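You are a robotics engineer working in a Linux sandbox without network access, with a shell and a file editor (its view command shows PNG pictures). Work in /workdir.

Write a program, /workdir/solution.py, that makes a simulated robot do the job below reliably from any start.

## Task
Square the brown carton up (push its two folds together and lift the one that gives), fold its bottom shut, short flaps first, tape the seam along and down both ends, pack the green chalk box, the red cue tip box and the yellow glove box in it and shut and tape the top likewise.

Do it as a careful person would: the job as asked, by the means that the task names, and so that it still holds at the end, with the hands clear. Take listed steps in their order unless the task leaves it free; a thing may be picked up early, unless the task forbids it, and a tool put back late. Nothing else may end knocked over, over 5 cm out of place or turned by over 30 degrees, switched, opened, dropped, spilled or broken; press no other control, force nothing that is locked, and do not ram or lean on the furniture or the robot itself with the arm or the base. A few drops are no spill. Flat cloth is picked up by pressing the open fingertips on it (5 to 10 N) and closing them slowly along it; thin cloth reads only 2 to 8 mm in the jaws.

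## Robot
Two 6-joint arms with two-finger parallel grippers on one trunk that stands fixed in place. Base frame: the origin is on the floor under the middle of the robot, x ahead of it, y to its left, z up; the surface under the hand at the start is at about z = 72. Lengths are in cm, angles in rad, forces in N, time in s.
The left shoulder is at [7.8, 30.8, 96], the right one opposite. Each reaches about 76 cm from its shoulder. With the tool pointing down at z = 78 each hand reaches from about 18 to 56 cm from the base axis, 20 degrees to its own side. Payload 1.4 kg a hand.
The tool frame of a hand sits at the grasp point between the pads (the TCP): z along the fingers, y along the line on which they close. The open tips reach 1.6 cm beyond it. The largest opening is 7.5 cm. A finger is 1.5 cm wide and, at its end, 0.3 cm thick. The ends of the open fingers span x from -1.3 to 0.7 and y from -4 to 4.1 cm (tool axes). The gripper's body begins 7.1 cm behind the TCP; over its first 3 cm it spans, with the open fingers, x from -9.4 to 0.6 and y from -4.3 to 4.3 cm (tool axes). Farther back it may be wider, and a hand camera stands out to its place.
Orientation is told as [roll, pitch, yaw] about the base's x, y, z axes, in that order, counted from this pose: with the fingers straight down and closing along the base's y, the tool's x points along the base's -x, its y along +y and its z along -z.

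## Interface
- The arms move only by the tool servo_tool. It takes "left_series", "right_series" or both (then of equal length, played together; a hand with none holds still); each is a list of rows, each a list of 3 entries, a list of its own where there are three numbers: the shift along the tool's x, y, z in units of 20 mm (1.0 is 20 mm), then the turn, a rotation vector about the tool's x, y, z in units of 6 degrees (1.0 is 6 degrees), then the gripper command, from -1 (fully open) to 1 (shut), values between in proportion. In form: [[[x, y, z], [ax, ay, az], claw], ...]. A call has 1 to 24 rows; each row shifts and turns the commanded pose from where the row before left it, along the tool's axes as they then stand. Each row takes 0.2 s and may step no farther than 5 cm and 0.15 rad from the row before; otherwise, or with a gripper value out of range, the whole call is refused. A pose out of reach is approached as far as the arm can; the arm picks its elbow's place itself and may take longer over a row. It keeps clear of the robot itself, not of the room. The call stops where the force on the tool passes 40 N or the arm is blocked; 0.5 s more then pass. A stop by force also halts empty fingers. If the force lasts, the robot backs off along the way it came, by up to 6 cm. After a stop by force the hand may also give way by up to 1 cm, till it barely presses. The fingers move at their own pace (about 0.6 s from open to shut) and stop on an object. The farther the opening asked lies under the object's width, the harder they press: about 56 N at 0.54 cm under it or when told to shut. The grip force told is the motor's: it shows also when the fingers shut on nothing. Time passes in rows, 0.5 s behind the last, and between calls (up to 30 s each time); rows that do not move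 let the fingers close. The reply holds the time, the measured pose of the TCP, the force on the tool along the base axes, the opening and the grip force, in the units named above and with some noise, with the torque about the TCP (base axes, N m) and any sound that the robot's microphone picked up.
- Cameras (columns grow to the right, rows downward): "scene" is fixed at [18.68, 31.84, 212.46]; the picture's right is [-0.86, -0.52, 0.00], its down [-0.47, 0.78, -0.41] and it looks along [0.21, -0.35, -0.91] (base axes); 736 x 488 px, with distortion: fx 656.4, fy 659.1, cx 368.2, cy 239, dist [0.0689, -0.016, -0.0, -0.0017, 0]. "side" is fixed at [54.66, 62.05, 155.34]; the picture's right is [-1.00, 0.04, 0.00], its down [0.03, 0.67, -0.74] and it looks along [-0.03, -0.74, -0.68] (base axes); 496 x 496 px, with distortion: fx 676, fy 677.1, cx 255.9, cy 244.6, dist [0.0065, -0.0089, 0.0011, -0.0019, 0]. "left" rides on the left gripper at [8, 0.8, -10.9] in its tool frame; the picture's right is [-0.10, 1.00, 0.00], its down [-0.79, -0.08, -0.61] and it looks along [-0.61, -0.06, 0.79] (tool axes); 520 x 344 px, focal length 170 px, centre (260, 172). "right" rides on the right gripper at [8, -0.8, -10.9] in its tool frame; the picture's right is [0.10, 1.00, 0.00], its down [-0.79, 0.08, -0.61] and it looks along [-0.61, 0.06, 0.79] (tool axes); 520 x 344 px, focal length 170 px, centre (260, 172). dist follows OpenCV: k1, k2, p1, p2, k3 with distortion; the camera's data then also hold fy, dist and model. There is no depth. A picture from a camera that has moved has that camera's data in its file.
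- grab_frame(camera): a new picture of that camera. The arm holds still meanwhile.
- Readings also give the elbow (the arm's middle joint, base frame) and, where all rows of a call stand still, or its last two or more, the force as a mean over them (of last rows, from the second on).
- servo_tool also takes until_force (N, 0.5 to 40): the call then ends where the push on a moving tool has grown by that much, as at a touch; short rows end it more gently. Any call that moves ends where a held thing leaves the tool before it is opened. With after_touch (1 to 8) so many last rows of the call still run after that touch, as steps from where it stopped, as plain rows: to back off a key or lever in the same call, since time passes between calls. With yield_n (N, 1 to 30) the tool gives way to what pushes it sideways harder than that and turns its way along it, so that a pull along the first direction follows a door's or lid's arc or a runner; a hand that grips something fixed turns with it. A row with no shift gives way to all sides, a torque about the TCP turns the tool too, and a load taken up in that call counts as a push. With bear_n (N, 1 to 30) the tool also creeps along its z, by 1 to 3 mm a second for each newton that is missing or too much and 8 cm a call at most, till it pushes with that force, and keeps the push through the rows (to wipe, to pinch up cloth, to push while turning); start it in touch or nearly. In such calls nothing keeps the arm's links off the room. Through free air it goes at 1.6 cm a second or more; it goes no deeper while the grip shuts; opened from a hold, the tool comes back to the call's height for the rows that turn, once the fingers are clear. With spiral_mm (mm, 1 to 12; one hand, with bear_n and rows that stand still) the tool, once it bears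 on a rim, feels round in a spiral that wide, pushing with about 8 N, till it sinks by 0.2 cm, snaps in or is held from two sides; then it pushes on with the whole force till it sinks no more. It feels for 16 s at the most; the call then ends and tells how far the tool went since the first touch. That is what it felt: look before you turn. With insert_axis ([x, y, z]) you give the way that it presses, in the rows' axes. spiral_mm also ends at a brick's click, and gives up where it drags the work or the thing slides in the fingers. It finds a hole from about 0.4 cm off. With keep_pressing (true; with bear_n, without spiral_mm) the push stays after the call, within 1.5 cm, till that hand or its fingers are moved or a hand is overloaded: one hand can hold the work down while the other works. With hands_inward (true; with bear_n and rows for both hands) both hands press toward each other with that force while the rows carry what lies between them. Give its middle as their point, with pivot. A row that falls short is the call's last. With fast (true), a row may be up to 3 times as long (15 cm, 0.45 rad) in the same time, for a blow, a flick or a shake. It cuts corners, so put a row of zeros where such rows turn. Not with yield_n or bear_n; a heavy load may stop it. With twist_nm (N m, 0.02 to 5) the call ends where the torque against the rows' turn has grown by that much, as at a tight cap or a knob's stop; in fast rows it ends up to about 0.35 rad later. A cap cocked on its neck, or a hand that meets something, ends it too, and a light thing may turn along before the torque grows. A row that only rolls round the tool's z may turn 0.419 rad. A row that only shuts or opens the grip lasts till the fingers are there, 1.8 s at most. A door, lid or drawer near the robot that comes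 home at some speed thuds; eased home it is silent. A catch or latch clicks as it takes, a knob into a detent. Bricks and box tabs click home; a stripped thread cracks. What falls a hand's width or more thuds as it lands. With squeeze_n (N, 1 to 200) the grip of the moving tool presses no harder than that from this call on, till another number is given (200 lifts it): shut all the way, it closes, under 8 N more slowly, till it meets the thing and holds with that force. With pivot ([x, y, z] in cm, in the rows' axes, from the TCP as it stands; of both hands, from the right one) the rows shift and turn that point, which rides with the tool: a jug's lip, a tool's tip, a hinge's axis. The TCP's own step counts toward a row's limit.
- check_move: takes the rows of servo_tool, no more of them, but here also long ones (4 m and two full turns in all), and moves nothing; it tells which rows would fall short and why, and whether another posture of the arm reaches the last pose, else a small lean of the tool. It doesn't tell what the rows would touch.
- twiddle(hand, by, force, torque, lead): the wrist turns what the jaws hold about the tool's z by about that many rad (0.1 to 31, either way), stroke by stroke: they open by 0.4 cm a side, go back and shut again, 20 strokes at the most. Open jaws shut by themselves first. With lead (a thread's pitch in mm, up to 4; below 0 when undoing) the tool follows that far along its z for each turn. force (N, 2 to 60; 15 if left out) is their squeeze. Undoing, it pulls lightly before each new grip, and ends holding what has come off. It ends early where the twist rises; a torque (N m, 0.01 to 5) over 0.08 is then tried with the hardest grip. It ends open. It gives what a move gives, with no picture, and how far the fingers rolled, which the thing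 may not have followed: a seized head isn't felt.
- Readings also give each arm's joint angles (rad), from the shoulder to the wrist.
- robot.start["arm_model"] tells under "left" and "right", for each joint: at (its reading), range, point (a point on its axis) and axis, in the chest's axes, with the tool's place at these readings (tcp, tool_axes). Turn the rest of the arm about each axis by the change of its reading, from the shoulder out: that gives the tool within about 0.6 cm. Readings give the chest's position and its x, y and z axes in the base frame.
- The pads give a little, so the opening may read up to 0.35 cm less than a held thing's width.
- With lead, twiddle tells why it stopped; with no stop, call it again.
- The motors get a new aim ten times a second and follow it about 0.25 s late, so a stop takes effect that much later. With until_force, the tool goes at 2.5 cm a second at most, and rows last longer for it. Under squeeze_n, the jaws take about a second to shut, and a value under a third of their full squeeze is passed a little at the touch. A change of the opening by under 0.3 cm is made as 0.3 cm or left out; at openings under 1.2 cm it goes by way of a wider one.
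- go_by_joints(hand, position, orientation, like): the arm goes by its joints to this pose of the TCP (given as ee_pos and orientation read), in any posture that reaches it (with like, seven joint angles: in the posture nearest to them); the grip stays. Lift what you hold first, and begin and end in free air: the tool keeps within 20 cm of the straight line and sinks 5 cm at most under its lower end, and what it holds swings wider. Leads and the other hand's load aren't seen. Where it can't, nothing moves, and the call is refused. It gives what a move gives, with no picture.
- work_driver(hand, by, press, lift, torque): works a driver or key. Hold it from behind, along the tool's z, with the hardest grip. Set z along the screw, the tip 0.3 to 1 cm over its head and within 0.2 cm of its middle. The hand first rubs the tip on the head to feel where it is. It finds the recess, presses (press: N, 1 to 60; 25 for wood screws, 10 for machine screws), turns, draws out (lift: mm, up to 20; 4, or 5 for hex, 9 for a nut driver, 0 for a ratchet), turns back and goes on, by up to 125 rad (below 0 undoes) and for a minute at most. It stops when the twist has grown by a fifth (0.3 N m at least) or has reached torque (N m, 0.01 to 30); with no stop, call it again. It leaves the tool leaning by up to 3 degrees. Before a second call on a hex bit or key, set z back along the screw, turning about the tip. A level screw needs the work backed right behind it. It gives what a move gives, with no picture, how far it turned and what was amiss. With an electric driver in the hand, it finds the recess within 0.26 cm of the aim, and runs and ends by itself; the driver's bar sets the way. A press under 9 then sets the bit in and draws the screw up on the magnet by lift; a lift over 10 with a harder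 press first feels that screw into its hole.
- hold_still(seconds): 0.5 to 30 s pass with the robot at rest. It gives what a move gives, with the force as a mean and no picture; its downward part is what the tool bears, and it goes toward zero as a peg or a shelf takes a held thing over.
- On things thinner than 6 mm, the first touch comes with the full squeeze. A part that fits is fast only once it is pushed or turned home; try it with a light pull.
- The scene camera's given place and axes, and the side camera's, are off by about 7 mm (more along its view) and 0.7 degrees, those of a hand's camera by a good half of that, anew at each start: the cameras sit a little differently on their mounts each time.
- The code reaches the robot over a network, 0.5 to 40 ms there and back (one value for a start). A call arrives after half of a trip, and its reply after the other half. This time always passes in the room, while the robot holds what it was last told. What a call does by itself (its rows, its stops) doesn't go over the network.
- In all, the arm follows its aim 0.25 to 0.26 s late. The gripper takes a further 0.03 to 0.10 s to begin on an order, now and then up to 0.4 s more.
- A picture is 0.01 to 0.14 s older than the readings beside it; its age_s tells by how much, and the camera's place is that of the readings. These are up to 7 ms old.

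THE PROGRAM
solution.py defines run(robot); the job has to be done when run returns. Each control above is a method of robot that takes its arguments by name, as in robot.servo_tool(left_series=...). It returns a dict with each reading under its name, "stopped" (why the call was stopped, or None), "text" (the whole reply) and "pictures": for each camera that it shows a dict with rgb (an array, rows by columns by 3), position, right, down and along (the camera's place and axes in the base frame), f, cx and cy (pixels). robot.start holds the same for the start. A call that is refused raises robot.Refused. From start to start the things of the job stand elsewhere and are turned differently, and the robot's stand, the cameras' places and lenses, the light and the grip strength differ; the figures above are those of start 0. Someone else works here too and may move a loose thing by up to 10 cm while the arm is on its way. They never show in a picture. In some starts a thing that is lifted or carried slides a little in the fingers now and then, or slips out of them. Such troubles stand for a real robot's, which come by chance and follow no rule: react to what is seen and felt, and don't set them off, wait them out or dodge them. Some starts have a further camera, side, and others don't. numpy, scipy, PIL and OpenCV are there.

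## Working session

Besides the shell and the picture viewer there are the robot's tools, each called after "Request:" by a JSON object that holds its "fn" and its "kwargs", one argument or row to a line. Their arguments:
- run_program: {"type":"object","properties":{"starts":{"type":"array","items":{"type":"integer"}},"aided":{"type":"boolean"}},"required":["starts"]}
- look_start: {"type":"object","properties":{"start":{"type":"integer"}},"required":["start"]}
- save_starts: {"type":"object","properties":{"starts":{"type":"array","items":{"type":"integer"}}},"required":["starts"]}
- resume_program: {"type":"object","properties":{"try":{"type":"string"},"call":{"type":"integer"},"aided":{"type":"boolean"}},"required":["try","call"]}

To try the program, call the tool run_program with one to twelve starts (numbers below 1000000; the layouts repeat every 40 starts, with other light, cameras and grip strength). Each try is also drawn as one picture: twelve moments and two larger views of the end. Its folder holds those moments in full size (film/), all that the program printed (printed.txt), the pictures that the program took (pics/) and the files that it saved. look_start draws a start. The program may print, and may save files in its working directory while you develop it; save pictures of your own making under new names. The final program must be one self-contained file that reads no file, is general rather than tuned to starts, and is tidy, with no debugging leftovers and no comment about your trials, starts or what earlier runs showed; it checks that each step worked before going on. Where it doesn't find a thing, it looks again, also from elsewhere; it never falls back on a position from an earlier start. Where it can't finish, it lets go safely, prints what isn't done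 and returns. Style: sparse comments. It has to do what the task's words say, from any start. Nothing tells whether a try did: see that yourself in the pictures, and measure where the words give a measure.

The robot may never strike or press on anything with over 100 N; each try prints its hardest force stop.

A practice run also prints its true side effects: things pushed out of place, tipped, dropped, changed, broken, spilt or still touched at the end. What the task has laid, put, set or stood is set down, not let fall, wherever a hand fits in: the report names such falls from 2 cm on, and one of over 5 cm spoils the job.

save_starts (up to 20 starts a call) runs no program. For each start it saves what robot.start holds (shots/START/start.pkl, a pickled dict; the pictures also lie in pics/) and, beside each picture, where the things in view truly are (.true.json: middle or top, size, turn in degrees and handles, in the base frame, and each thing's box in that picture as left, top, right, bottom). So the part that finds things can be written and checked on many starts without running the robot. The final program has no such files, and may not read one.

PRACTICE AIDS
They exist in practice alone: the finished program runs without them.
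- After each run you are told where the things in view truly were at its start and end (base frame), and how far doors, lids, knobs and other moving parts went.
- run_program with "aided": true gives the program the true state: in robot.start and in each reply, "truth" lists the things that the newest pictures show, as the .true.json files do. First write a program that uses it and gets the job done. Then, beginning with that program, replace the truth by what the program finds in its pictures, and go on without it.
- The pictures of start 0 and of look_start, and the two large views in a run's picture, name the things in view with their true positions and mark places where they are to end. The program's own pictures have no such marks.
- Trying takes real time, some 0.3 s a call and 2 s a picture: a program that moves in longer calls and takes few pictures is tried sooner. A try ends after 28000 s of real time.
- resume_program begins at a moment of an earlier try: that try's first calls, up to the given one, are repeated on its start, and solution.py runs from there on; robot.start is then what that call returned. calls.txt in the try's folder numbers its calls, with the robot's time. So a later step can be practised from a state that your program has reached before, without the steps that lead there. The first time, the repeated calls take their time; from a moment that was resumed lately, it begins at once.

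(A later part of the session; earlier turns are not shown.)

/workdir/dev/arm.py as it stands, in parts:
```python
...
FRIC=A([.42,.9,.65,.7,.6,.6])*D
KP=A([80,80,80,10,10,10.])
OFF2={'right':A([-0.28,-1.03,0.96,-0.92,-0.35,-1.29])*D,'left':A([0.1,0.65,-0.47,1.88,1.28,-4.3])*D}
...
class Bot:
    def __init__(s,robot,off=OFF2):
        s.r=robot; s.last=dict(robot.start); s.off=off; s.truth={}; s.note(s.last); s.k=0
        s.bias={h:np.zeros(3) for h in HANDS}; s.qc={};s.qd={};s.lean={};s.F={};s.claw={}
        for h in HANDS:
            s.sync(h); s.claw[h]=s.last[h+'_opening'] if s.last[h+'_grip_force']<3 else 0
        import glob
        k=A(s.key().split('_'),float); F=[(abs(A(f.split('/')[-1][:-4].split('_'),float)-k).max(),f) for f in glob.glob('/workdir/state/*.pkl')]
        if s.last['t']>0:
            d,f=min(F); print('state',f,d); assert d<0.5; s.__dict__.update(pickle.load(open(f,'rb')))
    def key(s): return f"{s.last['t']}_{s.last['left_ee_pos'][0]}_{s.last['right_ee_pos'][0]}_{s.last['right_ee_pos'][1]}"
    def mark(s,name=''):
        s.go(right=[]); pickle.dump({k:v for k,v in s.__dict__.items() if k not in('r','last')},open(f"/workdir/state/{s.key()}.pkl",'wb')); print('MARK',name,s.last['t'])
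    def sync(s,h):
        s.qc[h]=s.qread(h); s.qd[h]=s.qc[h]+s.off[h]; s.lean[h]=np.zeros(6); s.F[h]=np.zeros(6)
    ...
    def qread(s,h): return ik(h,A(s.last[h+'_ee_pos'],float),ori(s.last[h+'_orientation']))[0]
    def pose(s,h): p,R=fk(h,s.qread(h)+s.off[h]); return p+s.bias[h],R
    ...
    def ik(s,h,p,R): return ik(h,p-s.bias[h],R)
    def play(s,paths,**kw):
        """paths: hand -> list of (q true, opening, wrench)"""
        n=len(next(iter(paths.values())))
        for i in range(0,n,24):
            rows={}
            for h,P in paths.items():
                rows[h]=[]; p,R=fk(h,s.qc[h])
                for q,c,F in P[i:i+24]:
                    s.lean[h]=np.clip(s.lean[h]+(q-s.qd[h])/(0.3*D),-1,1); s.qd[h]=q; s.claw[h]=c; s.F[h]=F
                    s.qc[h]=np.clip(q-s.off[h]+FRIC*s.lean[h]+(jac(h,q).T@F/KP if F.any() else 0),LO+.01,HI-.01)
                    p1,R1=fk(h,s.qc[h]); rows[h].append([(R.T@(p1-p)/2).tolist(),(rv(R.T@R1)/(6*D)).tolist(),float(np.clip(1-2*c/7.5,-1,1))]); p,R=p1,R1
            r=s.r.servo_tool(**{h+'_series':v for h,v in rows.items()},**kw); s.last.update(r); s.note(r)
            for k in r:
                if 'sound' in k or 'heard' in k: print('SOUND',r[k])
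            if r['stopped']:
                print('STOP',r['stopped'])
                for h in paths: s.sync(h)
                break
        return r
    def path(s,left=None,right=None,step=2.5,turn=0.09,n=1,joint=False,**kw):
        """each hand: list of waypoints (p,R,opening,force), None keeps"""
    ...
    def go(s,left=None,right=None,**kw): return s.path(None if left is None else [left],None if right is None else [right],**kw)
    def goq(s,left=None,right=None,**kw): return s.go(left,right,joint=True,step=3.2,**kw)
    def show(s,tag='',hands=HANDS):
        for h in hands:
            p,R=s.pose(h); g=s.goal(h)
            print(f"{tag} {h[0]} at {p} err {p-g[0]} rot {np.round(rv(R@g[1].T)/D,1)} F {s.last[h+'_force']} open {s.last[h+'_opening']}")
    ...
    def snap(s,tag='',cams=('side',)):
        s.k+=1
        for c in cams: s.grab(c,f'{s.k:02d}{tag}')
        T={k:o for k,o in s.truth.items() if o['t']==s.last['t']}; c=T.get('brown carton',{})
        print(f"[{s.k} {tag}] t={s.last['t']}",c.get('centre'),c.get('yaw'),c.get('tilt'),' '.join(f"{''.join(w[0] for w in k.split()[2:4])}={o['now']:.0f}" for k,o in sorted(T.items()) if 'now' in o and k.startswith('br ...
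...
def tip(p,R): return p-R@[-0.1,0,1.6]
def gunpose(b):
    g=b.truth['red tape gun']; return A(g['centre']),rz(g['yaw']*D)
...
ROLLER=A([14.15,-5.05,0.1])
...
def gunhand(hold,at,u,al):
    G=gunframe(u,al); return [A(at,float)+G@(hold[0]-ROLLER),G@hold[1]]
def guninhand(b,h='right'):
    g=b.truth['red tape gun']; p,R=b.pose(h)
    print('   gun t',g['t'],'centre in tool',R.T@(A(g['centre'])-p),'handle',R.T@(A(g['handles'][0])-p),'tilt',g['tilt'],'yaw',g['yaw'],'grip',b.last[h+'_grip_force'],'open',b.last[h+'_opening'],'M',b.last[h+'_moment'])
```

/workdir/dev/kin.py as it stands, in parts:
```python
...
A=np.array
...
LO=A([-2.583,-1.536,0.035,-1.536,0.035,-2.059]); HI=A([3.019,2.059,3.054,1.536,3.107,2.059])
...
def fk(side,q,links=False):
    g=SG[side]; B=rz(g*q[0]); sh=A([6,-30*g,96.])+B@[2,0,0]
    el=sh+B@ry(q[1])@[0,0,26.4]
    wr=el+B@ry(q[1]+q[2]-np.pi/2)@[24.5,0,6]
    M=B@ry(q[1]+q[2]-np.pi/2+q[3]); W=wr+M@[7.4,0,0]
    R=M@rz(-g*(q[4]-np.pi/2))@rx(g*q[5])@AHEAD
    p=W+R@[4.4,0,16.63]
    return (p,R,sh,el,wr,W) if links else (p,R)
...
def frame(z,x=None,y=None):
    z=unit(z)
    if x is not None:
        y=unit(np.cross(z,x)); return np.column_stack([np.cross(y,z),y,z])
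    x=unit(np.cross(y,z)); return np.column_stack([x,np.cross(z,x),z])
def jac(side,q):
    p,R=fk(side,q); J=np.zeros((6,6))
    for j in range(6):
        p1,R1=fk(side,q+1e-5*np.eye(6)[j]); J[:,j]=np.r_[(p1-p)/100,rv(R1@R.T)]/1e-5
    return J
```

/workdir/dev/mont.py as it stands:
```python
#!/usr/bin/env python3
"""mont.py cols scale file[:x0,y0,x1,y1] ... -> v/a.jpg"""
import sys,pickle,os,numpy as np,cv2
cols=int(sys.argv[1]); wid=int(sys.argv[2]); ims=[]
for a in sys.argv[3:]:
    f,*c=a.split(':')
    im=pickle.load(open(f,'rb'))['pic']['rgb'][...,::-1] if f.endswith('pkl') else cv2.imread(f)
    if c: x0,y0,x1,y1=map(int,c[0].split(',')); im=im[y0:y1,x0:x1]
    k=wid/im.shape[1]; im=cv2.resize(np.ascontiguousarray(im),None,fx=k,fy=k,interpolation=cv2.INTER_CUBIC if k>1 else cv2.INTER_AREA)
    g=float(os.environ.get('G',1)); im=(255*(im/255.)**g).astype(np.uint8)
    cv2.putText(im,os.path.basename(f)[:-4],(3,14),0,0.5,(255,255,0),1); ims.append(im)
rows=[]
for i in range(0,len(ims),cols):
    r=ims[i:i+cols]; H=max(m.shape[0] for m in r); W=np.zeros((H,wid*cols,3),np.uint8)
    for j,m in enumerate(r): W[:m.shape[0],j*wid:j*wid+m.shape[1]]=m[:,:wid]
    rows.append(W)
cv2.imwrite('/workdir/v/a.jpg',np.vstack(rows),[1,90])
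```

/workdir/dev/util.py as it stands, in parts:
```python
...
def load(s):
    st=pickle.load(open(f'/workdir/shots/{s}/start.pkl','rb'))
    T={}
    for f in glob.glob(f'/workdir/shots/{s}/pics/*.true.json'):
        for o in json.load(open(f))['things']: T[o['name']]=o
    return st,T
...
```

Request:
{"fn": "resume_program", "kwargs": {
  "try": "022_start2",
  "call": 18,
  "aided": true
}}

```text
start 2: the program ran to its end; ended at 33 s after 19 calls; force stops 0; side effects: parcel gun is still touched; picture: runs/023_start2/film.png
truly, at the start (base frame, cm): brown carton middle [49.1, -1.1, 72.2], turned -135.0 degrees; green chalk box middle [50.1, 25.5, 73.4], turned 30.0 degrees; brown carton inside top [46.0, 2.1, 79.8], turned -135.0 degrees; red cue tip box middle [65.9, 17.1, 73.5], turned -142.0 degrees; yellow glove box middle [70.9, 5.9, 73.7], turned -83.0 degrees; brown carton back bottom flap middle [32.3, -5.4, 73.1], turned to 0.0 degrees (shut 90.0, open 0.0); brown carton left bottom flap middle [45.6, 7.4, 72.8], turned to 0.0 degrees (shut 90.0, open 0.0); brown carton right bottom flap middle [30.1, -8.1, 72.4], turned to -0.0 degrees (shut 90.0, open 0.0); brown carton front bottom flap middle [42.9, 5.2, 72.2], turned to 0.0 degrees (shut 90.0, open 0.0); brown carton back wall middle [38.5, -11.7, 73.1], turned to 178.0 degrees (shut 90.0, open 0.0); red tape gun middle [19.7, -24.6, 74.9], turned -45.0 degrees; brown carton left wall middle [51.6, 1.4, 72.8], turned to 2.0 degrees (shut 90.0, open 0.0); brown carton back top flap middle [44.8, -17.9, 73.1], turned to 0.0 degrees (shut 90.0, open 0.0); brown carton front top flap middle [55.4, -7.3, 72.2], turned to 0.0 degrees (shut 90.0, open 0.0); brown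 carton left top flap middle [57.6, -4.6, 72.8], turned to 0.0 degrees (shut 90.0, open 0.0)
truly, at the end (base frame, cm): brown carton middle [49.3, -0.5, 72.2], turned -146.0 degrees; green chalk box middle [50.1, 25.5, 73.4], turned 30.0 degrees; brown carton inside top [46.8, 3.2, 79.8], turned -146.0 degrees; red cue tip box middle [65.9, 17.1, 73.5], turned -142.0 degrees; yellow glove box middle [70.9, 5.9, 73.7], turned -83.0 degrees; red tape gun middle [40.0, -14.7, 89.0], turned -56.0 degrees; brown carton back wall middle [36.8, -8.8, 73.1], turned to 178.0 degrees (shut 90.0, open 0.0); brown carton back top flap middle [41.8, -16.2, 73.1], turned to 0.2 degrees (shut 90.0, open 0.0); brown carton back bottom flap middle [31.9, -1.5, 73.1], turned to 0.0 degrees (shut 90.0, open 0.0); brown carton right bottom flap middle [29.2, -3.8, 72.4], turned to -0.0 degrees (shut 90.0, open 0.0); brown carton front top flap middle [54.2, -7.9, 72.2], turned to 0.0 degrees (shut 90.0, open 0.0); brown carton left wall middle [52.2, 1.5, 72.8], turned to 2.0 degrees (shut 90.0, open 0.0); brown carton front bottom flap middle [44.3, 6.9, 72.2], turned to 0.0 degrees (shut 90.0, open 0.0); brown carton left top flap middle [56.9, -5.6, 72.8], turned to 0.0 degrees (shut 90.0, open 0.0); brown carton left bottom flap middle [47.5, 8.5, 72.8], turned to 0.0 degrees (shut 90.0, open 0.0); carton leaflet middle [67.8, -30.3, 85.3], turned -135.0 degrees
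truly, parts that move: brown carton back bottom flap turns from 90 (shut) to 0 (open) degrees: 0 at the start, 0 to 0 on the way, 0 at the end; brown carton left bottom flap turns from 90 (shut) to 0 (open) degrees: 0 at the start, 0 to 0 on the way, 0 at the end; brown carton right bottom flap turns from 90 (shut) to 0 (open) degrees: -0 at the start, -0 to -0 on the way, -0 at the end; brown carton front bottom flap turns from 90 (shut) to 0 (open) degrees: 0 at the start, 0 to 0 on the way, 0 at the end; brown carton back wall turns from 90 (shut) to 0 (open) degrees: 178 at the start, 178 to 178 on the way, 178 at the end; brown carton left wall turns from 90 (shut) to 0 (open) degrees: 2 at the start, 2 to 2 on the way, 2 at the end; brown carton back top flap turns from 90 (shut) to 0 (open) degrees: 0 at the start, 0 to 0.2 on the way, 0.2 at the end; brown carton front top flap turns from 90 (shut) to 0 (open) degrees: 0 at the start, 0 to 0 on the way, 0 at the end
state /workdir/state/15.8_38.83_26.91_-42.9.pkl 0.010000000000001563
[8 ] t=15.8 [49.1, -1.1, 72.2] -135.0 0 bb=0 bt=0 bw=178 fb=0 lb=0 lt=0 lw=2 rb=-0 rw=2
(array([-0.06,  0.23,  2.8 ,  0.11,  1.57, -1.77]), np.float64(0.2533389042162364))
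at r at [ 22.92 -35.24  74.17] err [-0.36  0.05  0.17] rot [-0.   0.9  0.1] F [0.9, -1.4, 3.1] open 4.48
[9 ] t=21.8 [49.1, -1.1, 72.2] -135.0 0 bb=0 bt=0 bw=178 fb=0 lb=0 lt=0 lw=2 rb=-0 rt=-0 rw=2
   gun t 21.8 centre in tool [ 5.4  -2.03 -0.77] handle [-3.94 -0.23 -0.73] tilt 0 yaw -82.0 grip 0.2 open 4.48 M [0.06, 0.07, -0.05]
shut r at [ 23.1  -35.24  74.1 ] err [-0.18  0.05  0.1 ] rot [-0.1  0.5  0.2] F [1.3, -1.3, 4.8] open 2.16
[10 ] t=23.8 [49.1, -1.1, 72.2] -135.0 0 bb=0 bt=0 bw=178 fb=0 lb=0 lw=2 rb=-0 rt=-0 rw=2
   gun t 23.8 centre in tool [ 5.39 -1.95 -0.82] handle [-3.95 -0.16 -0.8 ] tilt 0 yaw -82.0 grip 58.8 open 2.16 M [0.29, 0.23, -0.02]
lift r at [ 22.56 -34.85  79.71] err [-0.71  0.43 -0.29] rot [1.  1.2 0.4] F [-0.7, -0.5, -7.5] open 2.16
[11 ] t=25.6 [49.1, -1.1, 72.2] -135.0 0 bb=0 bt=0 bw=178 fb=0 lb=0 lw=2 rb=-0 rt=-0 rw=2
   gun t 25.6 centre in tool [ 5.33 -1.65 -0.93] handle [-4.01 -0.   -0.91] tilt 2 yaw -82.0 grip 59.0 open 2.16 M [0.24, 0.12, 0.0]
lift r at [ 32.95 -34.79  95.2 ] err [-0.33  0.5  -0.8 ] rot [1.2 1.1 0.1] F [-5.0, -1.7, -5.0] open 2.16
[12 ] t=27.8 [49.1, -1.1, 72.2] -135.0 0 bb=0 bt=0 bw=178 fb=0 lb=0 lw=2 rb=-0 rt=-0 rw=2
   gun t 27.8 centre in tool [ 5.39 -1.68 -0.85] handle [-3.96  0.11 -0.9 ] tilt 2 yaw -82.0 grip 59.2 open 2.16 M [0.25, 0.05, 0.03]
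(array([ 0.52,  0.06,  2.91, -1.4 ,  1.3 , -0.79]), np.float64(0.1363218933787036))
ready r at [ 37.41 -10.53  91.94] err [-0.84 -0.49 -4.18] rot [-4.1  9.1 -0.2] F [0.4, 0.1, 1.7] open 2.16
[13 ] t=32.4 [49.3, -0.5, 72.2] -146.0 0 bb=0 bt=0 bw=178 fb=0 ft=0 lb=0 lt=0 lw=2 rb=-0 rt=-0 rw=2
   gun t 32.4 centre in tool [ 5.62 -1.41 -0.6 ] handle [-3.71  0.26 -0.48] tilt 80 yaw -56.0 grip 58.9 open 2.16 M [0.15, 0.17, -0.07]
MARK  33.2
```

```bash
cd /workdir && G=0.8 python3 dev/mont.py 3 520 runs/023_start2/10_right.pkl runs/023_start2/11_side.pkl runs/023_start2/12_side.pkl runs/023_start2/13_side.pkl runs/023_start2/13_right.pkl runs/023_start2/13_scene.pkl; tail -3 runs/023_start2/calls.txt
```

```text
35 32.4 s grab_frame
36 32.5 s grab_frame
37 33.2 s servo_tool
```

View /workdir/v/a.jpg

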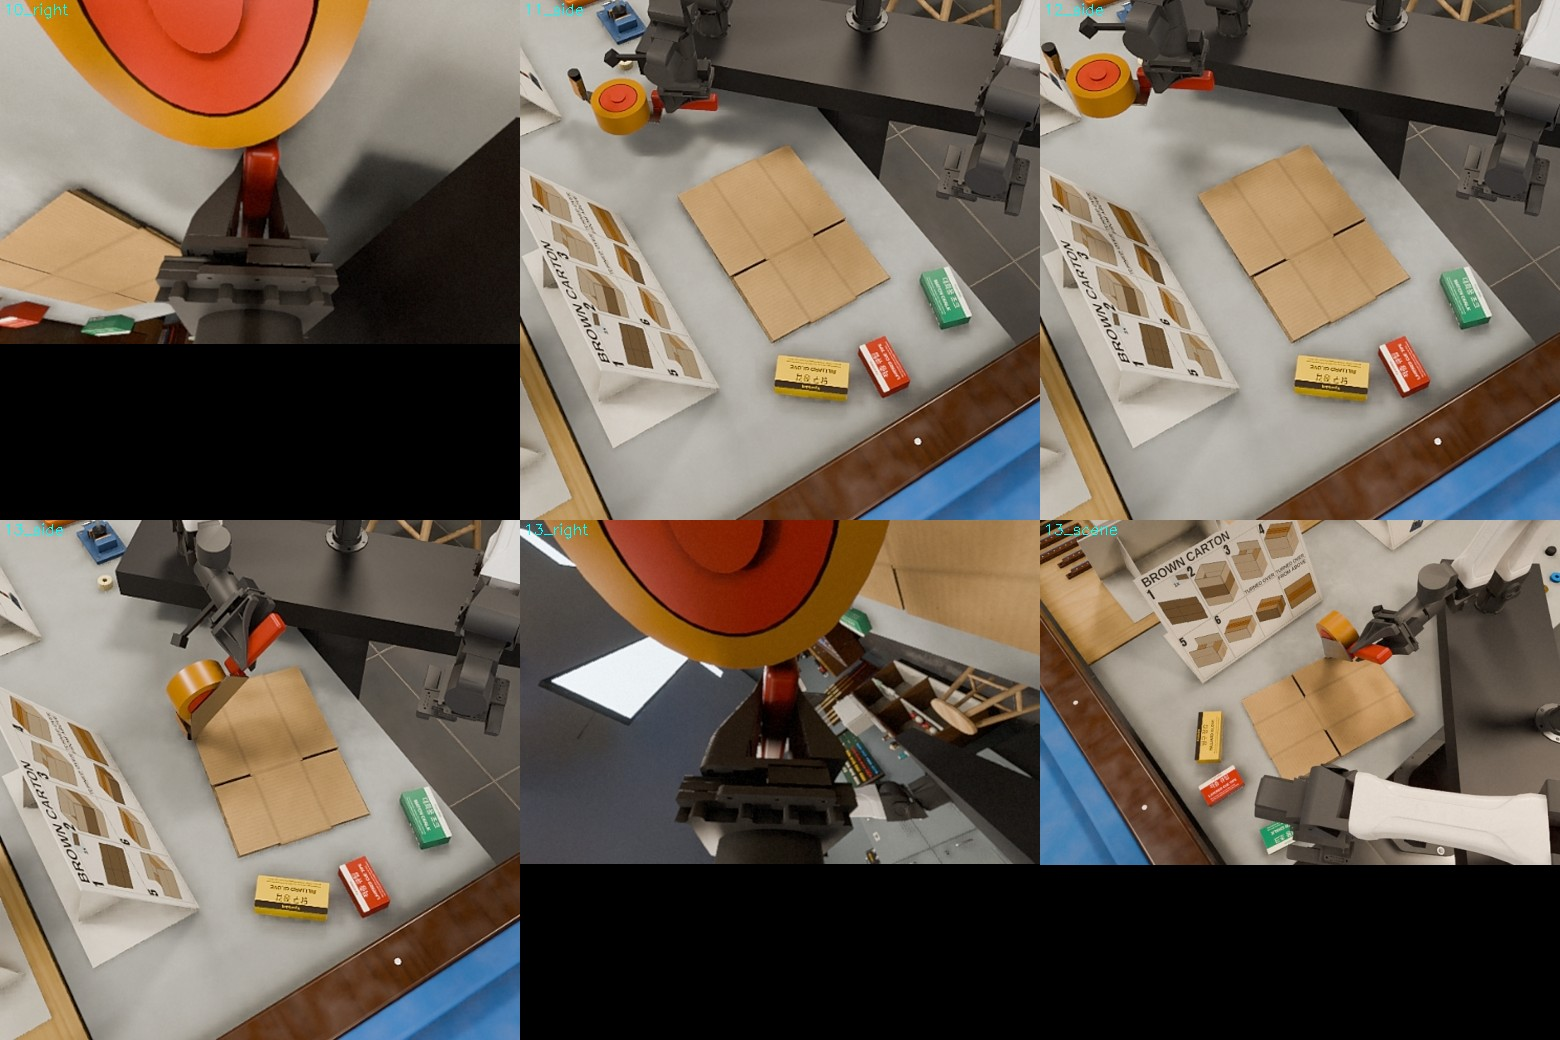

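```bash
cd /workdir && python3 - <<'E'
s=open('dev/arm.py').read()
s=s.replace("s.bias={h:np.zeros(3) for h in HANDS};","s.load={h:(0,np.zeros(3)) for h in HANDS}; s.bias={h:np.zeros(3) for h in HANDS};")
s=s.replace("""                    s.qc[h]=np.clip(q-s.off[h]+FRIC*s.lean[h]+(jac(h,q).T@F/KP if F.any() else 0),LO+.01,HI-.01)""","""                    w,com=s.load[h]
                    if w: F=F+np.r_[w*Z,np.cross(fk(h,q)[1]@com/100,w*Z)]
                    s.qc[h]=np.clip(q-s.off[h]+FRIC*s.lean[h]+(jac(h,q).T@F/KP if F.any() else 0),LO+.01,HI-.01)""")
s=s.replace("""                for h in paths: s.sync(h)
                break
""","""                for h in paths: s.sync(h)
            s.save()
            if r['stopped']: break
""")
s=s.replace("""    def mark(s,name=''):
        s.go(right=[]); pickle.dump({k:v for k,v in s.__dict__.items() if k not in('r','last')},open(f"/workdir/state/{s.key()}.pkl",'wb')); print('MARK',name,s.last['t'])""","""    def save(s): pickle.dump({k:v for k,v in s.__dict__.items() if k not in('r','last')},open(f"/workdir/state/{s.key()}.pkl",'wb'))
    def mark(s,name=''): s.go(right=[]); print('MARK',name,s.last['t'])""")
open('dev/arm.py','w').write(s)
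E
cat > solution.py <<'E'
import sys,os,time
sys.path.insert(0,'/workdir/dev')
from arm import *
def run(robot):
    b=Bot(robot); b.snap(); g,G=gunpose(b)
    hold=b.hold=(A([-5.3,-1.7,-0.9]),np.diag([1.,-1,-1]))
    p=g+G@hold[0]; R=G@hold[1]
    b.goq(right=[p+9*Z,R,4.5]); b.go(right=[p+1.0*Z],step=1.5); b.go(right=[p],step=.5)
    b.go(right=[None,None,0],n=6); b.load['right']=(5.,A([6.,-1.5,-.8]))
    b.go(right=[p+6*Z],step=1); b.show('lift',['right'])
    b.go(right=[p+[10,0,28]]); b.show('lift',['right']); log=[]
    def rec(tag):
        b.show(tag,['right']); log.append((b.qread('right'),b.qc['right'].copy(),b.lean['right'].copy())); print(np.round((b.qread('right')+b.off['right']-b.qd['right'])/D,1),b.lean['right'])
    rec('a')
    for az,al,z in [(135,45,90),(135,90,92),(110,20,95),(150,60,88),(120,130,90),(100,80,86),(135,10,94),(135,45,86)]:
        u=A([np.cos(az*D),np.sin(az*D),0]); w=gunhand(hold,[47,-20,z],u,al); b.goq(right=w); rec(f'{az} {al}'); b.snap(); guninhand(b)
    pickle.dump(log,open('log.pkl','wb')); b.mark()
E
```

```text
(no output)
```

Request:
{"fn": "resume_program", "kwargs": {
  "try": "022_start2",
  "call": 18,
  "aided": true
}}

```text
start 2: the program ran to its end; ended at 54 s after 24 calls; force stops 0; side effects: parcel gun is still touched; picture: runs/024_start2/film.png
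truly, at the start (base frame, cm): brown carton middle [49.1, -1.1, 72.2], turned -135.0 degrees; green chalk box middle [50.1, 25.5, 73.4], turned 30.0 degrees; brown carton inside top [46.0, 2.1, 79.8], turned -135.0 degrees; red cue tip box middle [65.9, 17.1, 73.5], turned -142.0 degrees; yellow glove box middle [70.9, 5.9, 73.7], turned -83.0 degrees; brown carton back bottom flap middle [32.3, -5.4, 73.1], turned to 0.0 degrees (shut 90.0, open 0.0); brown carton left bottom flap middle [45.6, 7.4, 72.8], turned to 0.0 degrees (shut 90.0, open 0.0); brown carton right bottom flap middle [30.1, -8.1, 72.4], turned to -0.0 degrees (shut 90.0, open 0.0); brown carton front bottom flap middle [42.9, 5.2, 72.2], turned to 0.0 degrees (shut 90.0, open 0.0); brown carton back wall middle [38.5, -11.7, 73.1], turned to 178.0 degrees (shut 90.0, open 0.0); red tape gun middle [19.7, -24.6, 74.9], turned -45.0 degrees; brown carton left wall middle [51.6, 1.4, 72.8], turned to 2.0 degrees (shut 90.0, open 0.0); brown carton back top flap middle [44.8, -17.9, 73.1], turned to 0.0 degrees (shut 90.0, open 0.0); brown carton front top flap middle [55.4, -7.3, 72.2], turned to 0.0 degrees (shut 90.0, open 0.0); brown carton left top flap middle [57.6, -4.6, 72.8], turned to 0.0 degrees (shut 90.0, open 0.0)
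truly, at the end (base frame, cm): brown carton middle [49.1, -1.1, 72.2], turned -135.0 degrees; green chalk box middle [50.1, 25.5, 73.4], turned 30.0 degrees; brown carton inside top [46.0, 2.1, 79.8], turned -135.0 degrees; red cue tip box middle [65.9, 17.1, 73.5], turned -142.0 degrees; yellow glove box middle [70.9, 5.9, 73.7], turned -83.0 degrees; red tape gun middle [42.5, -15.1, 99.3], turned -46.0 degrees; brown carton left bottom flap middle [45.6, 7.4, 72.8], turned to 0.0 degrees (shut 90.0, open 0.0); brown carton back wall middle [38.5, -11.7, 73.1], turned to 178.0 degrees (shut 90.0, open 0.0); brown carton front bottom flap middle [42.9, 5.2, 72.2], turned to 0.0 degrees (shut 90.0, open 0.0); brown carton back top flap middle [44.8, -17.9, 73.1], turned to 0.0 degrees (shut 90.0, open 0.0); brown carton back bottom flap middle [32.3, -5.4, 73.1], turned to 0.0 degrees (shut 90.0, open 0.0); brown carton right bottom flap middle [30.1, -8.1, 72.4], turned to -0.0 degrees (shut 90.0, open 0.0); brown carton left wall middle [51.6, 1.4, 72.8], turned to 2.0 degrees (shut 90.0, open 0.0); brown carton front top flap middle [55.4, -7.3, 72.2], turned to 0.0 degrees (shut 90.0, open 0.0); brown carton left top flap middle [57.6, -4.6, 72.8], turned to 0.0 degrees (shut 90.0, open 0.0); carton leaflet middle [67.8, -30.3, 85.3], turned -135.0 degrees
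truly, parts that move: brown carton back bottom flap turns from 90 (shut) to 0 (open) degrees: 0 at the start, 0 to 0 on the way, 0 at the end; brown carton left bottom flap turns from 90 (shut) to 0 (open) degrees: 0 at the start, 0 to 0 on the way, 0 at the end; brown carton right bottom flap turns from 90 (shut) to 0 (open) degrees: -0 at the start, -0 to -0 on the way, -0 at the end; brown carton front bottom flap turns from 90 (shut) to 0 (open) degrees: 0 at the start, 0 to 0 on the way, 0 at the end; brown carton back wall turns from 90 (shut) to 0 (open) degrees: 178 at the start, 178 to 178 on the way, 178 at the end; brown carton left wall turns from 90 (shut) to 0 (open) degrees: 2 at the start, 2 to 2 on the way, 2 at the end; brown carton back top flap turns from 90 (shut) to 0 (open) degrees: 0 at the start, 0 to 0 on the way, 0 at the end; brown carton front top flap turns from 90 (shut) to 0 (open) degrees: 0 at the start, 0 to 0 on the way, 0 at the end
4.9 centre in tool [ 5.89 -1.47 -0.78] handle [-3.48  0.05 -0.63] tilt 90 yaw -59.0 grip 59.7 open 2.16 M [0.06, -0.09, -0.04]
110 20 r at [ 42.11  -2.78 105.17] err [0.03 0.78 0.37] rot [ 1.3 -0.   1.6] F [1.2, 0.2, 0.0] open 2.16
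[ 0.2  0.2 -0.9  0.2 -1.4  0.9] [ 1.  1.  1. -1.  1. -1.]
[11 ] t=38.5 [49.1, -1.1, 72.2] -135.0 0 bb=0 bt=0 bw=178 fb=0 ft=0 lb=0 lt=0 lw=2 rb=-0 rw=2
   gun t 38.5 centre in tool [ 5.25 -1.22 -0.73] handle [-4.04  0.67 -0.68] tilt 90 yaw -69.0 grip 59.3 open 2.16 M [0.26, 0.17, 0.02]
150 60 r at [ 42.22 -15.74 107.57] err [ 0.62 -0.01  1.06] rot [-0.5 -2.5 -1.1] F [5.8, 2.1, -3.9] open 2.16
[ 0.5 -0.1 -1.2 -0.2  1.6 -1.2] [-1. -1.  1.  1. -1.  1.]
[12 ] t=41.4 [49.1, -1.1, 72.2] -135.0 0 bb=0 bt=0 bw=178 fb=0 ft=0 lb=0 lt=0 lw=2 rb=-0 rw=2
   gun t 41.4 centre in tool [ 5.76 -1.3  -0.64] handle [-3.6   0.19 -0.59] tilt 90 yaw -31.0 grip 59.4 open 2.16 M [0.15, 0.02, -0.07]
120 130 r at [ 55.2  -32.57 102.89] err [-0.2  -0.02  0.14] rot [-1.2 -0.6 -0.4] F [-6.6, 3.5, -3.0] open 2.16
[ 0.  -0.9  0.7  0.2  0.4 -1.3] [-1.  1. -1. -1.  1.  1.]
[13 ] t=45.0 [49.1, -1.1, 72.2] -135.0 0 bb=0 bt=0 bw=178 fb=0 ft=0 lb=0 lt=0 lw=2 rw=2
   gun t 45.0 centre in tool [ 5.93 -1.85 -0.79] handle [-3.5  -0.35 -0.59] tilt 89 yaw 121.0 grip 58.8 open 2.16 M [-0.07, -0.05, 0.03]
100 80 r at [ 48.28 -18.96 107.14] err [0.3  0.79 1.41] rot [ 1.5 -2.1  1.4] F [7.4, 0.8, -3.7] open 2.16
[ 0.5  0.2 -1.2 -1.3 -0.9  0.8] [ 1. -1.  1.  1.  1. -1.]
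[14 ] t=47.7 [49.1, -1.1, 72.2] -135.0 0 bb=0 bt=0 bw=178 fb=0 ft=0 lb=0 lt=0 lw=2 rw=2
   gun t 47.7 centre in tool [ 5.92 -1.56 -0.9 ] handle [-3.37  0.3  -0.59] tilt 91 yaw -74.0 grip 59.2 open 2.16 M [0.25, -0.12, 0.05]
135 10 r at [ 34.77  -5.85 101.23] err [0.19 0.31 0.55] rot [ 0.8 -0.2  0.1] F [0.5, -0.9, 0.8] open 2.16
[ 0.1 -0.2 -1.   0.4 -0.   0.4] [ 1.  1.  1. -1. -1. -1.]
[15 ] t=51.7 [49.1, -1.1, 72.2] -135.0 0 bb=0 bt=0 bw=178 fb=0 ft=0 lb=0 lt=0 lw=2 rb=-0 rw=2
   gun t 51.7 centre in tool [ 5.45 -1.18 -0.59] handle [-3.92  0.65 -0.5 ] tilt 90 yaw -45.0 grip 59.4 open 2.16 M [0.2, 0.39, -0.07]
135 45 r at [ 39.81 -11.42 102.82] err [ 0.15 -0.18  0.7 ] rot [-0.5 -2.7 -1.1] F [-1.5, 0.6, -9.6] open 2.16
[ 0.5 -0.1  0.3 -1.9  1.5 -1.7] [-1. -1. -1.  1. -1.  1.]
[16 ] t=53.7 [49.1, -1.1, 72.2] -135.0 0 bb=0 bt=0 bw=178 fb=0 ft=0 lb=0 lt=0 lw=2 rb=-0 rw=2
   gun t 53.7 centre in tool [ 5.68 -1.03 -0.62] handle [-3.71  0.58 -0.56] tilt 90 yaw -46.0 grip 59.0 open 2.16 M [0.26, 0.01, -0.04]
MARK  54.5
```

```bash
cd /workdir && python3 - <<'E'
import sys; sys.path.insert(0,'dev')
from arm import *
L=pickle.load(open('runs/024_start2/log.pkl','rb'))
M=[];Y=[]
for q,qc,lean in L:
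    qt=q+OFF2['right']; J=jac('right',qt); R=fk('right',qt)[1]
    cols=[J.T@np.r_[Z,0,0,0]/KP]+[J.T@np.r_[0,0,0,np.cross(R[:,i]/100,Z)]/KP for i in range(3)]
    M.append(np.column_stack(cols+[np.diag(lean)[:,j] for j in range(6)])); Y.append(qc-q)
M=np.vstack(M);Y=np.concatenate(Y); x=np.linalg.lstsq(M,Y,rcond=None)[0]; print(x[0],x[1:4]/x[0],x[4:]/D); print(((Y-M@x)/D).reshape(-1,6))
E
tail -4 runs/024_start2/calls.txt
```

```text
3.524592807991324 [ 9.43 -1.31  7.6 ] [0.38 1.07 1.44 1.56 1.38 1.56]
[[-0.29 -0.13  0.54  0.24 -0.93 -1.32]
 [-0.34 -0.04  0.36 -1.26  0.27 -0.25]
 [-0.13  0.3   0.05 -0.36 -0.81  0.54]
 [-0.13 -0.56 -0.11  0.64  0.69 -0.22]
 [-0.52  0.04  0.17 -1.13 -0.9   0.05]
 [-0.08  0.38 -0.16  0.29 -1.23  0.43]
 [-0.42 -0.21  0.2   0.38  0.15 -0.11]
 [-0.04 -0.15  0.04  0.17  0.86  0.33]
 [-0.5   0.05  0.24  0.7  -0.72  0.54]]
39 51.7 s grab_frame
40 53.7 s servo_tool
41 53.7 s grab_frame
42 54.5 s servo_tool
```

```bash
cd /workdir && python3 - <<'E'
s=open('dev/arm.py').read()
s=s.replace("FRIC*s.lean[h]+(jac","(FRIC2 if w>2 else FRIC)*s.lean[h]+(jac")
s=s.replace("KP=A(","FRIC2=A([.4,1.0,1.2,1.3,1.2,1.3])*D\nKP=A(")
s+='''
def rollerat(b,h='right'):
    p,R=b.pose(h); G=R@b.hold[1].T; return p+G@(ROLLER-b.hold[0]),G
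def gunshow(b,tag=''):
    r,G=rollerat(b); print(f"{tag} roller {r} pitch {np.arctan2(-G[2,0],G[2,1])/D:.1f} lean {np.arcsin(G[2,2])/D:.1f} F {b.last['right_force']} M {b.last['right_moment']} open {b.last['right_opening']}")
def gunforce(w,at,F):
    F=A(F,float); return w+[None,np.r_[F,np.cross((A(at,float)-w[0])/100,F)]]
'''
open('dev/arm.py','w').write(s)
E
cat > solution.py <<'E'
import sys,os,time
sys.path.insert(0,'/workdir/dev')
from arm import *
def run(robot):
    b=Bot(robot); b.load['right']=(4.6,A([6.5,-1.4,0])); hold=b.hold
    u=A([-.707,.707,0]); P=A([44.5,-17.7,74.5])
    R=frame(-Z+.5*A([.3,-1,0]),x=A([-1,0,0])); L=tip(A([50,1,73.2]),R)
    b.goq(left=[L+6*Z,R,0]); b.go(left=[L+.5*Z],step=1); b.go(left=[L,None,None,-10*Z],step=.5); b.show('hold',['left'])
    def gun(at,al,F=(0,0,0),**kw): b.go(right=gunforce(gunhand(hold,at,u,al),at,F),**kw)
    cams=('side','scene','left')
    gun(P+2*Z,45,step=1.5); gunshow(b,'above'); b.snap(cams=cams); guninhand(b)
    gun(P,45,step=.5); gunshow(b,'touch')
    gun(P,45,-3*Z,step=.5); gunshow(b,'press');  b.snap(); guninhand(b)
    for k in (2,4,8,12,16):
        gun(P+u*k,45,-3*Z,step=.7); gunshow(b,k); b.snap(cams=cams if k in(8,16) else ('side',)); guninhand(b)
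    b.mark()
E
```

```text
(no output)
```

Request:
{"fn": "resume_program", "kwargs": {
  "try": "024_start2",
  "call": 42,
  "aided": true
}}

```text
start 2: the program ran to its end; ended at 74 s after 25 calls; force stops 0; side effects: parcel left is still touched; parcel gun is still touched; picture: runs/025_start2/film.png
truly, at the start (base frame, cm): brown carton middle [49.1, -1.1, 72.2], turned -135.0 degrees; green chalk box middle [50.1, 25.5, 73.4], turned 30.0 degrees; brown carton inside top [46.0, 2.1, 79.8], turned -135.0 degrees; red cue tip box middle [65.9, 17.1, 73.5], turned -142.0 degrees; yellow glove box middle [70.9, 5.9, 73.7], turned -83.0 degrees; brown carton back bottom flap middle [32.3, -5.4, 73.1], turned to 0.0 degrees (shut 90.0, open 0.0); brown carton left bottom flap middle [45.6, 7.4, 72.8], turned to 0.0 degrees (shut 90.0, open 0.0); brown carton right bottom flap middle [30.1, -8.1, 72.4], turned to -0.0 degrees (shut 90.0, open 0.0); brown carton front bottom flap middle [42.9, 5.2, 72.2], turned to 0.0 degrees (shut 90.0, open 0.0); brown carton back wall middle [38.5, -11.7, 73.1], turned to 178.0 degrees (shut 90.0, open 0.0); red tape gun middle [19.7, -24.6, 74.9], turned -45.0 degrees; brown carton left wall middle [51.6, 1.4, 72.8], turned to 2.0 degrees (shut 90.0, open 0.0); brown carton back top flap middle [44.8, -17.9, 73.1], turned to 0.0 degrees (shut 90.0, open 0.0); brown carton front top flap middle [55.4, -7.3, 72.2], turned to 0.0 degrees (shut 90.0, open 0.0); brown carton left top flap middle [57.6, -4.6, 72.8], turned to 0.0 degrees (shut 90.0, open 0.0)
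truly, at the end (base frame, cm): brown carton middle [49.1, -1.1, 72.2], turned -135.0 degrees; green chalk box middle [50.1, 25.5, 73.4], turned 30.0 degrees; brown carton inside top [46.0, 2.1, 79.8], turned -135.0 degrees; red cue tip box middle [65.9, 17.1, 73.5], turned -142.0 degrees; yellow glove box middle [70.9, 5.9, 73.7], turned -83.0 degrees; brown carton left wall middle [51.6, 1.4, 72.8], turned to 2.0 degrees (shut 90.0, open 0.0); brown carton left bottom flap middle [45.6, 7.4, 72.8], turned to 0.0 degrees (shut 90.0, open 0.0); brown carton front bottom flap middle [42.9, 5.2, 72.2], turned to 0.0 degrees (shut 90.0, open 0.0); red tape gun middle [29.0, -3.6, 85.9], turned -60.0 degrees; brown carton left top flap middle [57.6, -4.6, 72.8], turned to -0.0 degrees (shut 90.0, open 0.0); brown carton front top flap middle [55.4, -7.4, 72.2], turned to 0.0 degrees (shut 90.0, open 0.0); brown carton back bottom flap middle [32.3, -5.4, 73.1], turned to 0.0 degrees (shut 90.0, open 0.0); brown carton back wall middle [38.5, -11.7, 73.1], turned to 178.0 degrees (shut 90.0, open 0.0); brown carton back top flap middle [44.8, -17.9, 73.1], turned to 0.5 degrees (shut 90.0, open 0.0); carton leaflet middle [67.8, -30.3, 85.3], turned -135.0 degrees
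truly, parts that move: brown carton back bottom flap turns from 90 (shut) to 0 (open) degrees: 0 at the start, 0 to 0 on the way, 0 at the end; brown carton left bottom flap turns from 90 (shut) to 0 (open) degrees: 0 at the start, 0 to 0 on the way, 0 at the end; brown carton right bottom flap turns from 90 (shut) to 0 (open) degrees: -0 at the start, -0 to -0 on the way, -0 at the end; brown carton front bottom flap turns from 90 (shut) to 0 (open) degrees: 0 at the start, 0 to 0 on the way, 0 at the end; brown carton back wall turns from 90 (shut) to 0 (open) degrees: 178 at the start, 178 to 178 on the way, 178 at the end; brown carton left wall turns from 90 (shut) to 0 (open) degrees: 2 at the start, 2 to 2 on the way, 2 at the end; brown carton back top flap turns from 90 (shut) to 0 (open) degrees: 0 at the start, 0 to 0.7 on the way, 0.5 at the end; brown carton front top flap turns from 90 (shut) to 0 (open) degrees: 0 at the start, 0 to 0 on the way, 0 at the end
65.0 [49.1, -1.1, 72.2] -135.0 0 bb=0 bt=1 bw=178 fb=0 ft=0 lb=0 lt=-0 lw=2 rb=-0 rw=2
   gun t 65.0 centre in tool [ 5.48 -1.9  -0.63] handle [-3.8   0.32 -0.06] tilt 76 yaw -57.0 grip 59.3 open 2.2 M [-2.23, -0.06, 0.23]
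UNREACHABLE right [35.74 -7.53 90.62] [ 0.69  0.52  2.95 -1.9   1.47 -0.79] -0.3628075155329884
2 roller [ 42.83 -21.9   73.44] pitch 34.1 lean 13.2 F [5.1, 1.6, 17.3] M [-2.22, -0.34, 0.36] open 2.28
[19 ] t=66.2 [49.1, -1.1, 72.2] -135.0 0 bb=0 bt=1 bw=178 fb=0 ft=0 lb=0 lt=-0 lw=2 rb=-0 rw=2
   gun t 66.2 centre in tool [ 5.46 -2.07 -0.82] handle [-3.75  0.33 -0.03] tilt 72 yaw -61.0 grip 59.4 open 2.28 M [-2.22, -0.34, 0.36]
UNREACHABLE right [34.33 -6.11 90.62] [ 0.78  0.52  2.95 -1.9   1.57 -0.79] -0.3675902976394414
4 roller [ 41.01 -21.82  73.27] pitch 32.5 lean 14.7 F [4.9, 1.3, 15.4] M [-2.17, -0.52, 0.36] open 2.28
[20 ] t=67.3 [49.1, -1.1, 72.2] -135.0 0 bb=0 bt=1 bw=178 fb=0 ft=0 lb=0 lt=-0 lw=2 rb=-0 rw=2
   gun t 67.3 centre in tool [ 5.42 -2.16 -0.81] handle [-3.74  0.36 -0.01] tilt 70 yaw -62.0 grip 59.2 open 2.28 M [-2.17, -0.52, 0.36]
UNREACHABLE right [31.5  -3.29 90.62] [ 0.98  0.52  2.93 -1.89  1.76 -0.79] -0.3496966018938825
8 roller [ 38.49 -18.78  73.42] pitch 32.5 lean 13.6 F [1.1, -3.1, 10.3] M [-1.41, -0.64, 0.19] open 2.28
[21 ] t=69.2 [49.1, -1.1, 72.2] -135.0 0 bb=0 bt=0 bw=178 fb=0 ft=0 lb=0 lt=-0 lw=2 rb=-0 rw=2
   gun t 69.2 centre in tool [ 5.54 -1.92 -0.99] handle [-3.58  0.59 -0.15] tilt 70 yaw -63.0 grip 59.1 open 2.28 M [-1.41, -0.64, 0.19]
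UNREACHABLE right [28.67 -0.46 90.62] [ 1.16  0.52  2.89 -1.84  1.94 -0.79] -0.30077521702029886
12 roller [ 35.73 -15.33  73.5 ] pitch 33.4 lean 12.5 F [1.0, -2.8, 3.8] M [-0.88, -0.57, 0.16] open 2.28
[22 ] t=71.3 [49.1, -1.1, 72.2] -135.0 0 bb=0 bt=0 bw=178 fb=0 ft=0 lb=0 lt=-0 lw=2 rb=-0 rw=2
   gun t 71.3 centre in tool [ 5.47 -1.79 -1.01] handle [-3.67  0.71 -0.18] tilt 71 yaw -62.0 grip 59.0 open 2.28 M [-0.88, -0.57, 0.16]
UNREACHABLE right [25.85  2.37 90.62] [ 1.32  0.52  2.82 -1.77  2.1  -0.79] -0.23210053877004233
16 roller [ 33.27 -11.08  73.88] pitch 35.7 lean 9.3 F [1.8, -3.8, 6.4] M [-0.63, -0.39, 0.09] open 2.24
[23 ] t=73.1 [49.1, -1.1, 72.2] -135.0 0 bb=0 bt=0 bw=178 fb=0 ft=0 lb=0 lt=-0 lw=2 rb=-0 rw=2
   gun t 73.1 centre in tool [ 5.53 -1.65 -1.04] handle [-3.67  0.79 -0.17] tilt 75 yaw -60.0 grip 59.4 open 2.24 M [-0.63, -0.39, 0.09]
UNREACHABLE right [25.85  2.37 90.62] [ 1.32  0.52  2.82 -1.77  2.1  -0.79] -0.23210053877004322
MARK  73.9
```

```bash
cd /workdir && R=runs/025_start2; G=0.8 python3 dev/mont.py 3 520 $R/17_side.pkl:100,0,400,300 $R/21_side.pkl:100,0,400,300 $R/23_side.pkl:100,0,400,300 $R/23_scene.pkl:230,80,560,340 $R/21_left.pkl $R/23_left.pkl
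```

```text
(no output)
```

View /workdir/v/a.jpg

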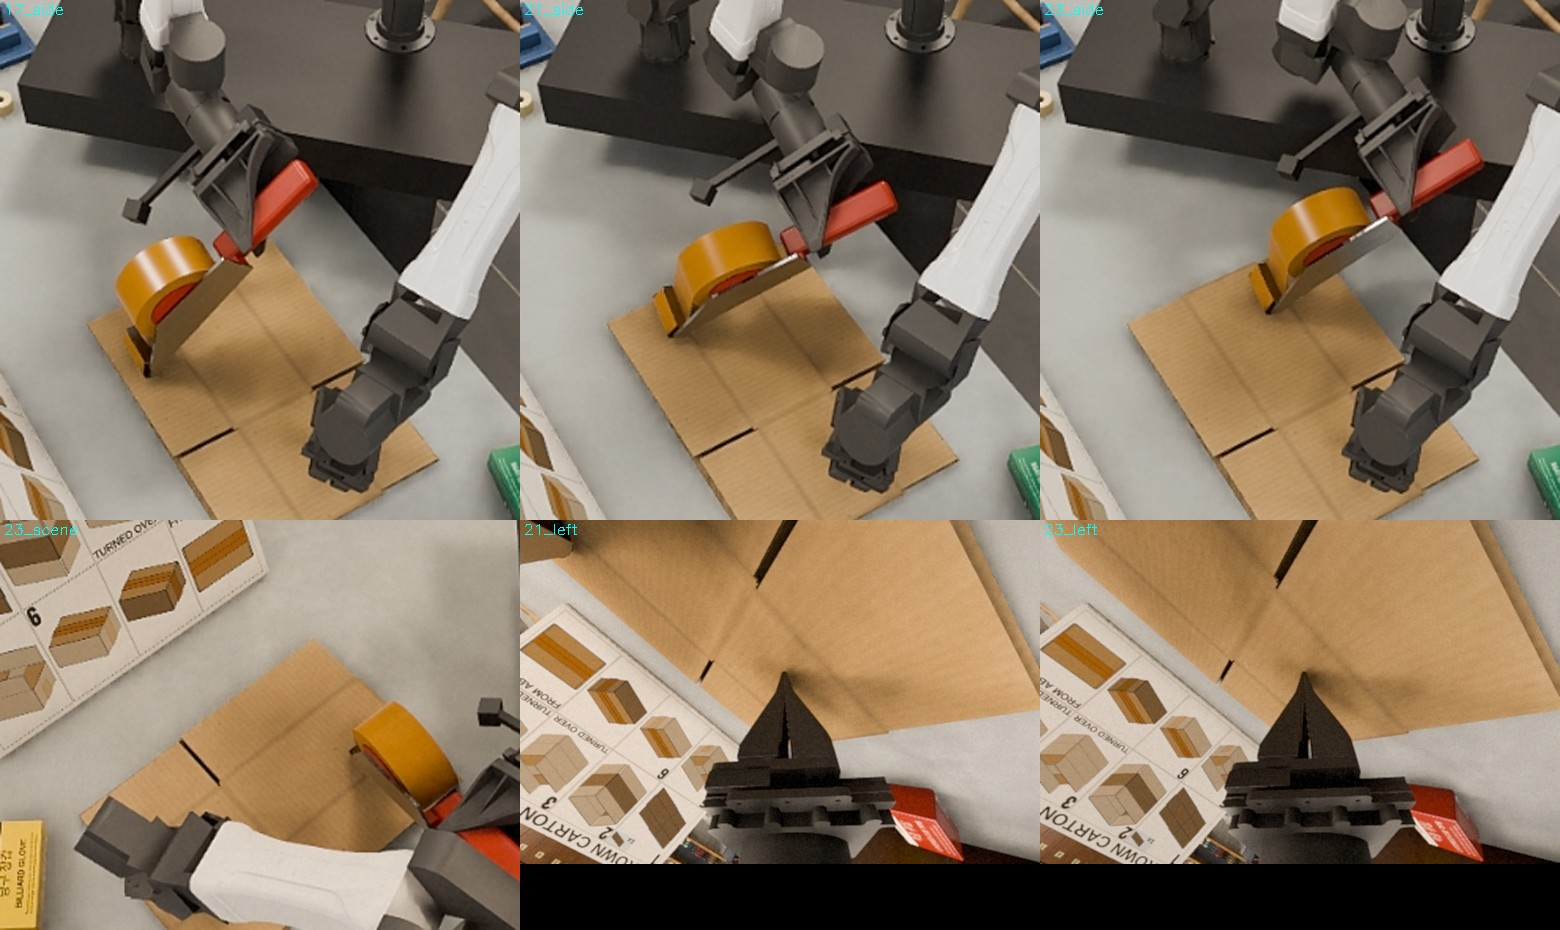

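```bash
cd /workdir && python3 - <<'E'
import sys; sys.path.insert(0,'dev')
from arm import *
hold=(A([-5.3,-1.7,-0.9]),np.diag([1.,-1,-1]))
e=A([-.707,-.707,0]); t=np.cross(Z,e); c=A([49.1,-1.1,74.5])
for s in (12,9,6):
  for al in (45,60,80,100,145):
    print(s,al,[round(ik('right',*gunhand(hold,c+s*e+k*t,-t,al))[1],2) for k in (10,5,0,-5,-10)])
print('W map horizontal tool')
R=AHEAD
for z in range(120,88,-3): print(z,' '.join(f"{ik('right',A([6+r,-30,z])+R@[4.4,0,16.63],R)[1]:5.2f}" for r in range(12,62,4)))
print(list(range(12,62,4)))
E
```

```text
12 45 [np.float64(-0.22), np.float64(-0.24), np.float64(-0.23), np.float64(-0.18), np.float64(-0.1)]
12 60 [np.float64(0.03), np.float64(-0.01), np.float64(-0.02), np.float64(-0.02), np.float64(0.01)]
12 80 [np.float64(0.21), np.float64(0.16), np.float64(0.13), np.float64(0.11), np.float64(0.1)]
12 100 [np.float64(0.28), np.float64(0.2), np.float64(0.13), np.float64(0.08), np.float64(0.04)]
12 145 [np.float64(0.31), np.float64(0.16), np.float64(0.01), np.float64(-0.13), np.float64(-0.26)]
9 45 [np.float64(-0.12), np.float64(-0.14), np.float64(-0.13), np.float64(-0.09), np.float64(-0.02)]
9 60 [np.float64(0.09), np.float64(0.06), np.float64(0.04), np.float64(0.05), np.float64(0.07)]
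9 80 [np.float64(0.26), np.float64(0.21), np.float64(0.17), np.float64(0.15), np.float64(0.15)]
9 100 [np.float64(0.33), np.float64(0.25), np.float64(0.18), np.float64(0.13), np.float64(0.1)]
9 145 [np.float64(0.37), np.float64(0.22), np.float64(0.08), np.float64(-0.05), np.float64(-0.17)]
6 45 [np.float64(-0.03), np.float64(-0.05), np.float64(-0.04), np.float64(-0.0), np.float64(0.05)]
6 60 [np.float64(0.15), np.float64(0.12), np.float64(0.11), np.float64(0.11), np.float64(0.14)]
6 80 [np.float64(0.31), np.float64(0.26), np.float64(0.22), np.float64(0.2), np.float64(0.2)]
6 100 [np.float64(0.38), np.float64(0.3), np.float64(0.24), np.float64(0.19), np.float64(0.16)]
6 145 [np.float64(0.43), np.float64(0.28), np.float64(0.15), np.float64(0.02), np.float64(-0.09)]
W map horizontal tool
120  0.60  0.68  0.74  0.82  0.93  1.06  1.20  1.22  1.27  1.19  0.55 -0.16 -0.88
117  0.52  0.55  0.62  0.71  0.82  0.95  1.08  1.11  1.15  1.23  0.83  0.10 -0.63
114  0.39  0.43  0.50  0.60  0.72  0.86  0.96  0.99  1.04  1.12  1.08  0.33 -0.42
111  0.27  0.32  0.40  0.51  0.63  0.78  0.84  0.88  0.93  1.01  1.12  0.53 -0.23
108  0.15  0.21  0.30  0.42  0.56  0.69  0.72  0.76  0.82  0.91  1.02  0.70 -0.08
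105  0.03  0.11  0.22  0.35  0.49  0.55  0.59  0.65  0.72  0.81  0.92  0.83  0.05
102 -0.08  0.02  0.15  0.29  0.37  0.41  0.47  0.54  0.62  0.72  0.83  0.93  0.13
99 -0.18 -0.05  0.10  0.14  0.20  0.27  0.34  0.43  0.52  0.63  0.75  0.91  0.19
96 -0.70 -0.33 -0.18 -0.07  0.03  0.13  0.23  0.33  0.43  0.55  0.68  0.84  0.20
93 -1.36 -0.72 -0.44 -0.26 -0.12  0.00  0.12  0.23  0.35  0.48  0.61  0.78  0.19
90 -1.49 -0.97 -0.65 -0.43 -0.26 -0.11  0.02  0.15  0.28  0.41  0.55  0.73  0.13
[12, 16, 20, 24, 28, 32, 36, 40, 44, 48, 52, 56, 60]
```

```bash
cd /workdir && cat > solution.py <<'E'
import sys,os,time
sys.path.insert(0,'/workdir/dev')
from arm import *
def run(robot):
    b=Bot(robot); b.load['right']=(4.6,A([6.5,-1.4,0])); hold=b.hold
    e=A([-.707,-.707,0]); t=np.cross(Z,e); c=A([49.1,-1.1,74.5]); u=-t; P=c+8.5*e+8*t
    R=frame(-Z+.5*e+.5*t,x=e+t); L=tip(c-6*e-3*t-1.3*Z,R)
    b.goq(left=[L+6*Z,R,0]); b.go(left=[L+.5*Z],step=1); b.go(left=[L,None,None,-10*Z],step=.5); b.show('hold',['left'])
    def gun(at,al,F=(0,0,0),**kw): b.go(right=gunforce(gunhand(hold,at,u,al),at,F),**kw)
    cams=('side','scene','left')
    gun(P+2*Z,65,step=1.5); gunshow(b,'above'); b.snap(cams=cams); guninhand(b)
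    gun(P,65,step=.5); gunshow(b,'touch')
    gun(P,65,-4*Z,step=.5); gunshow(b,'press');  b.snap(); guninhand(b)
    for k in (2,4,8,12):
        gun(P+u*k,65,-4*Z,step=.7); gunshow(b,k); b.snap(cams=cams if k in(4,12) else ('side',))
    b.mark()
E
```

```text
(no output)
```

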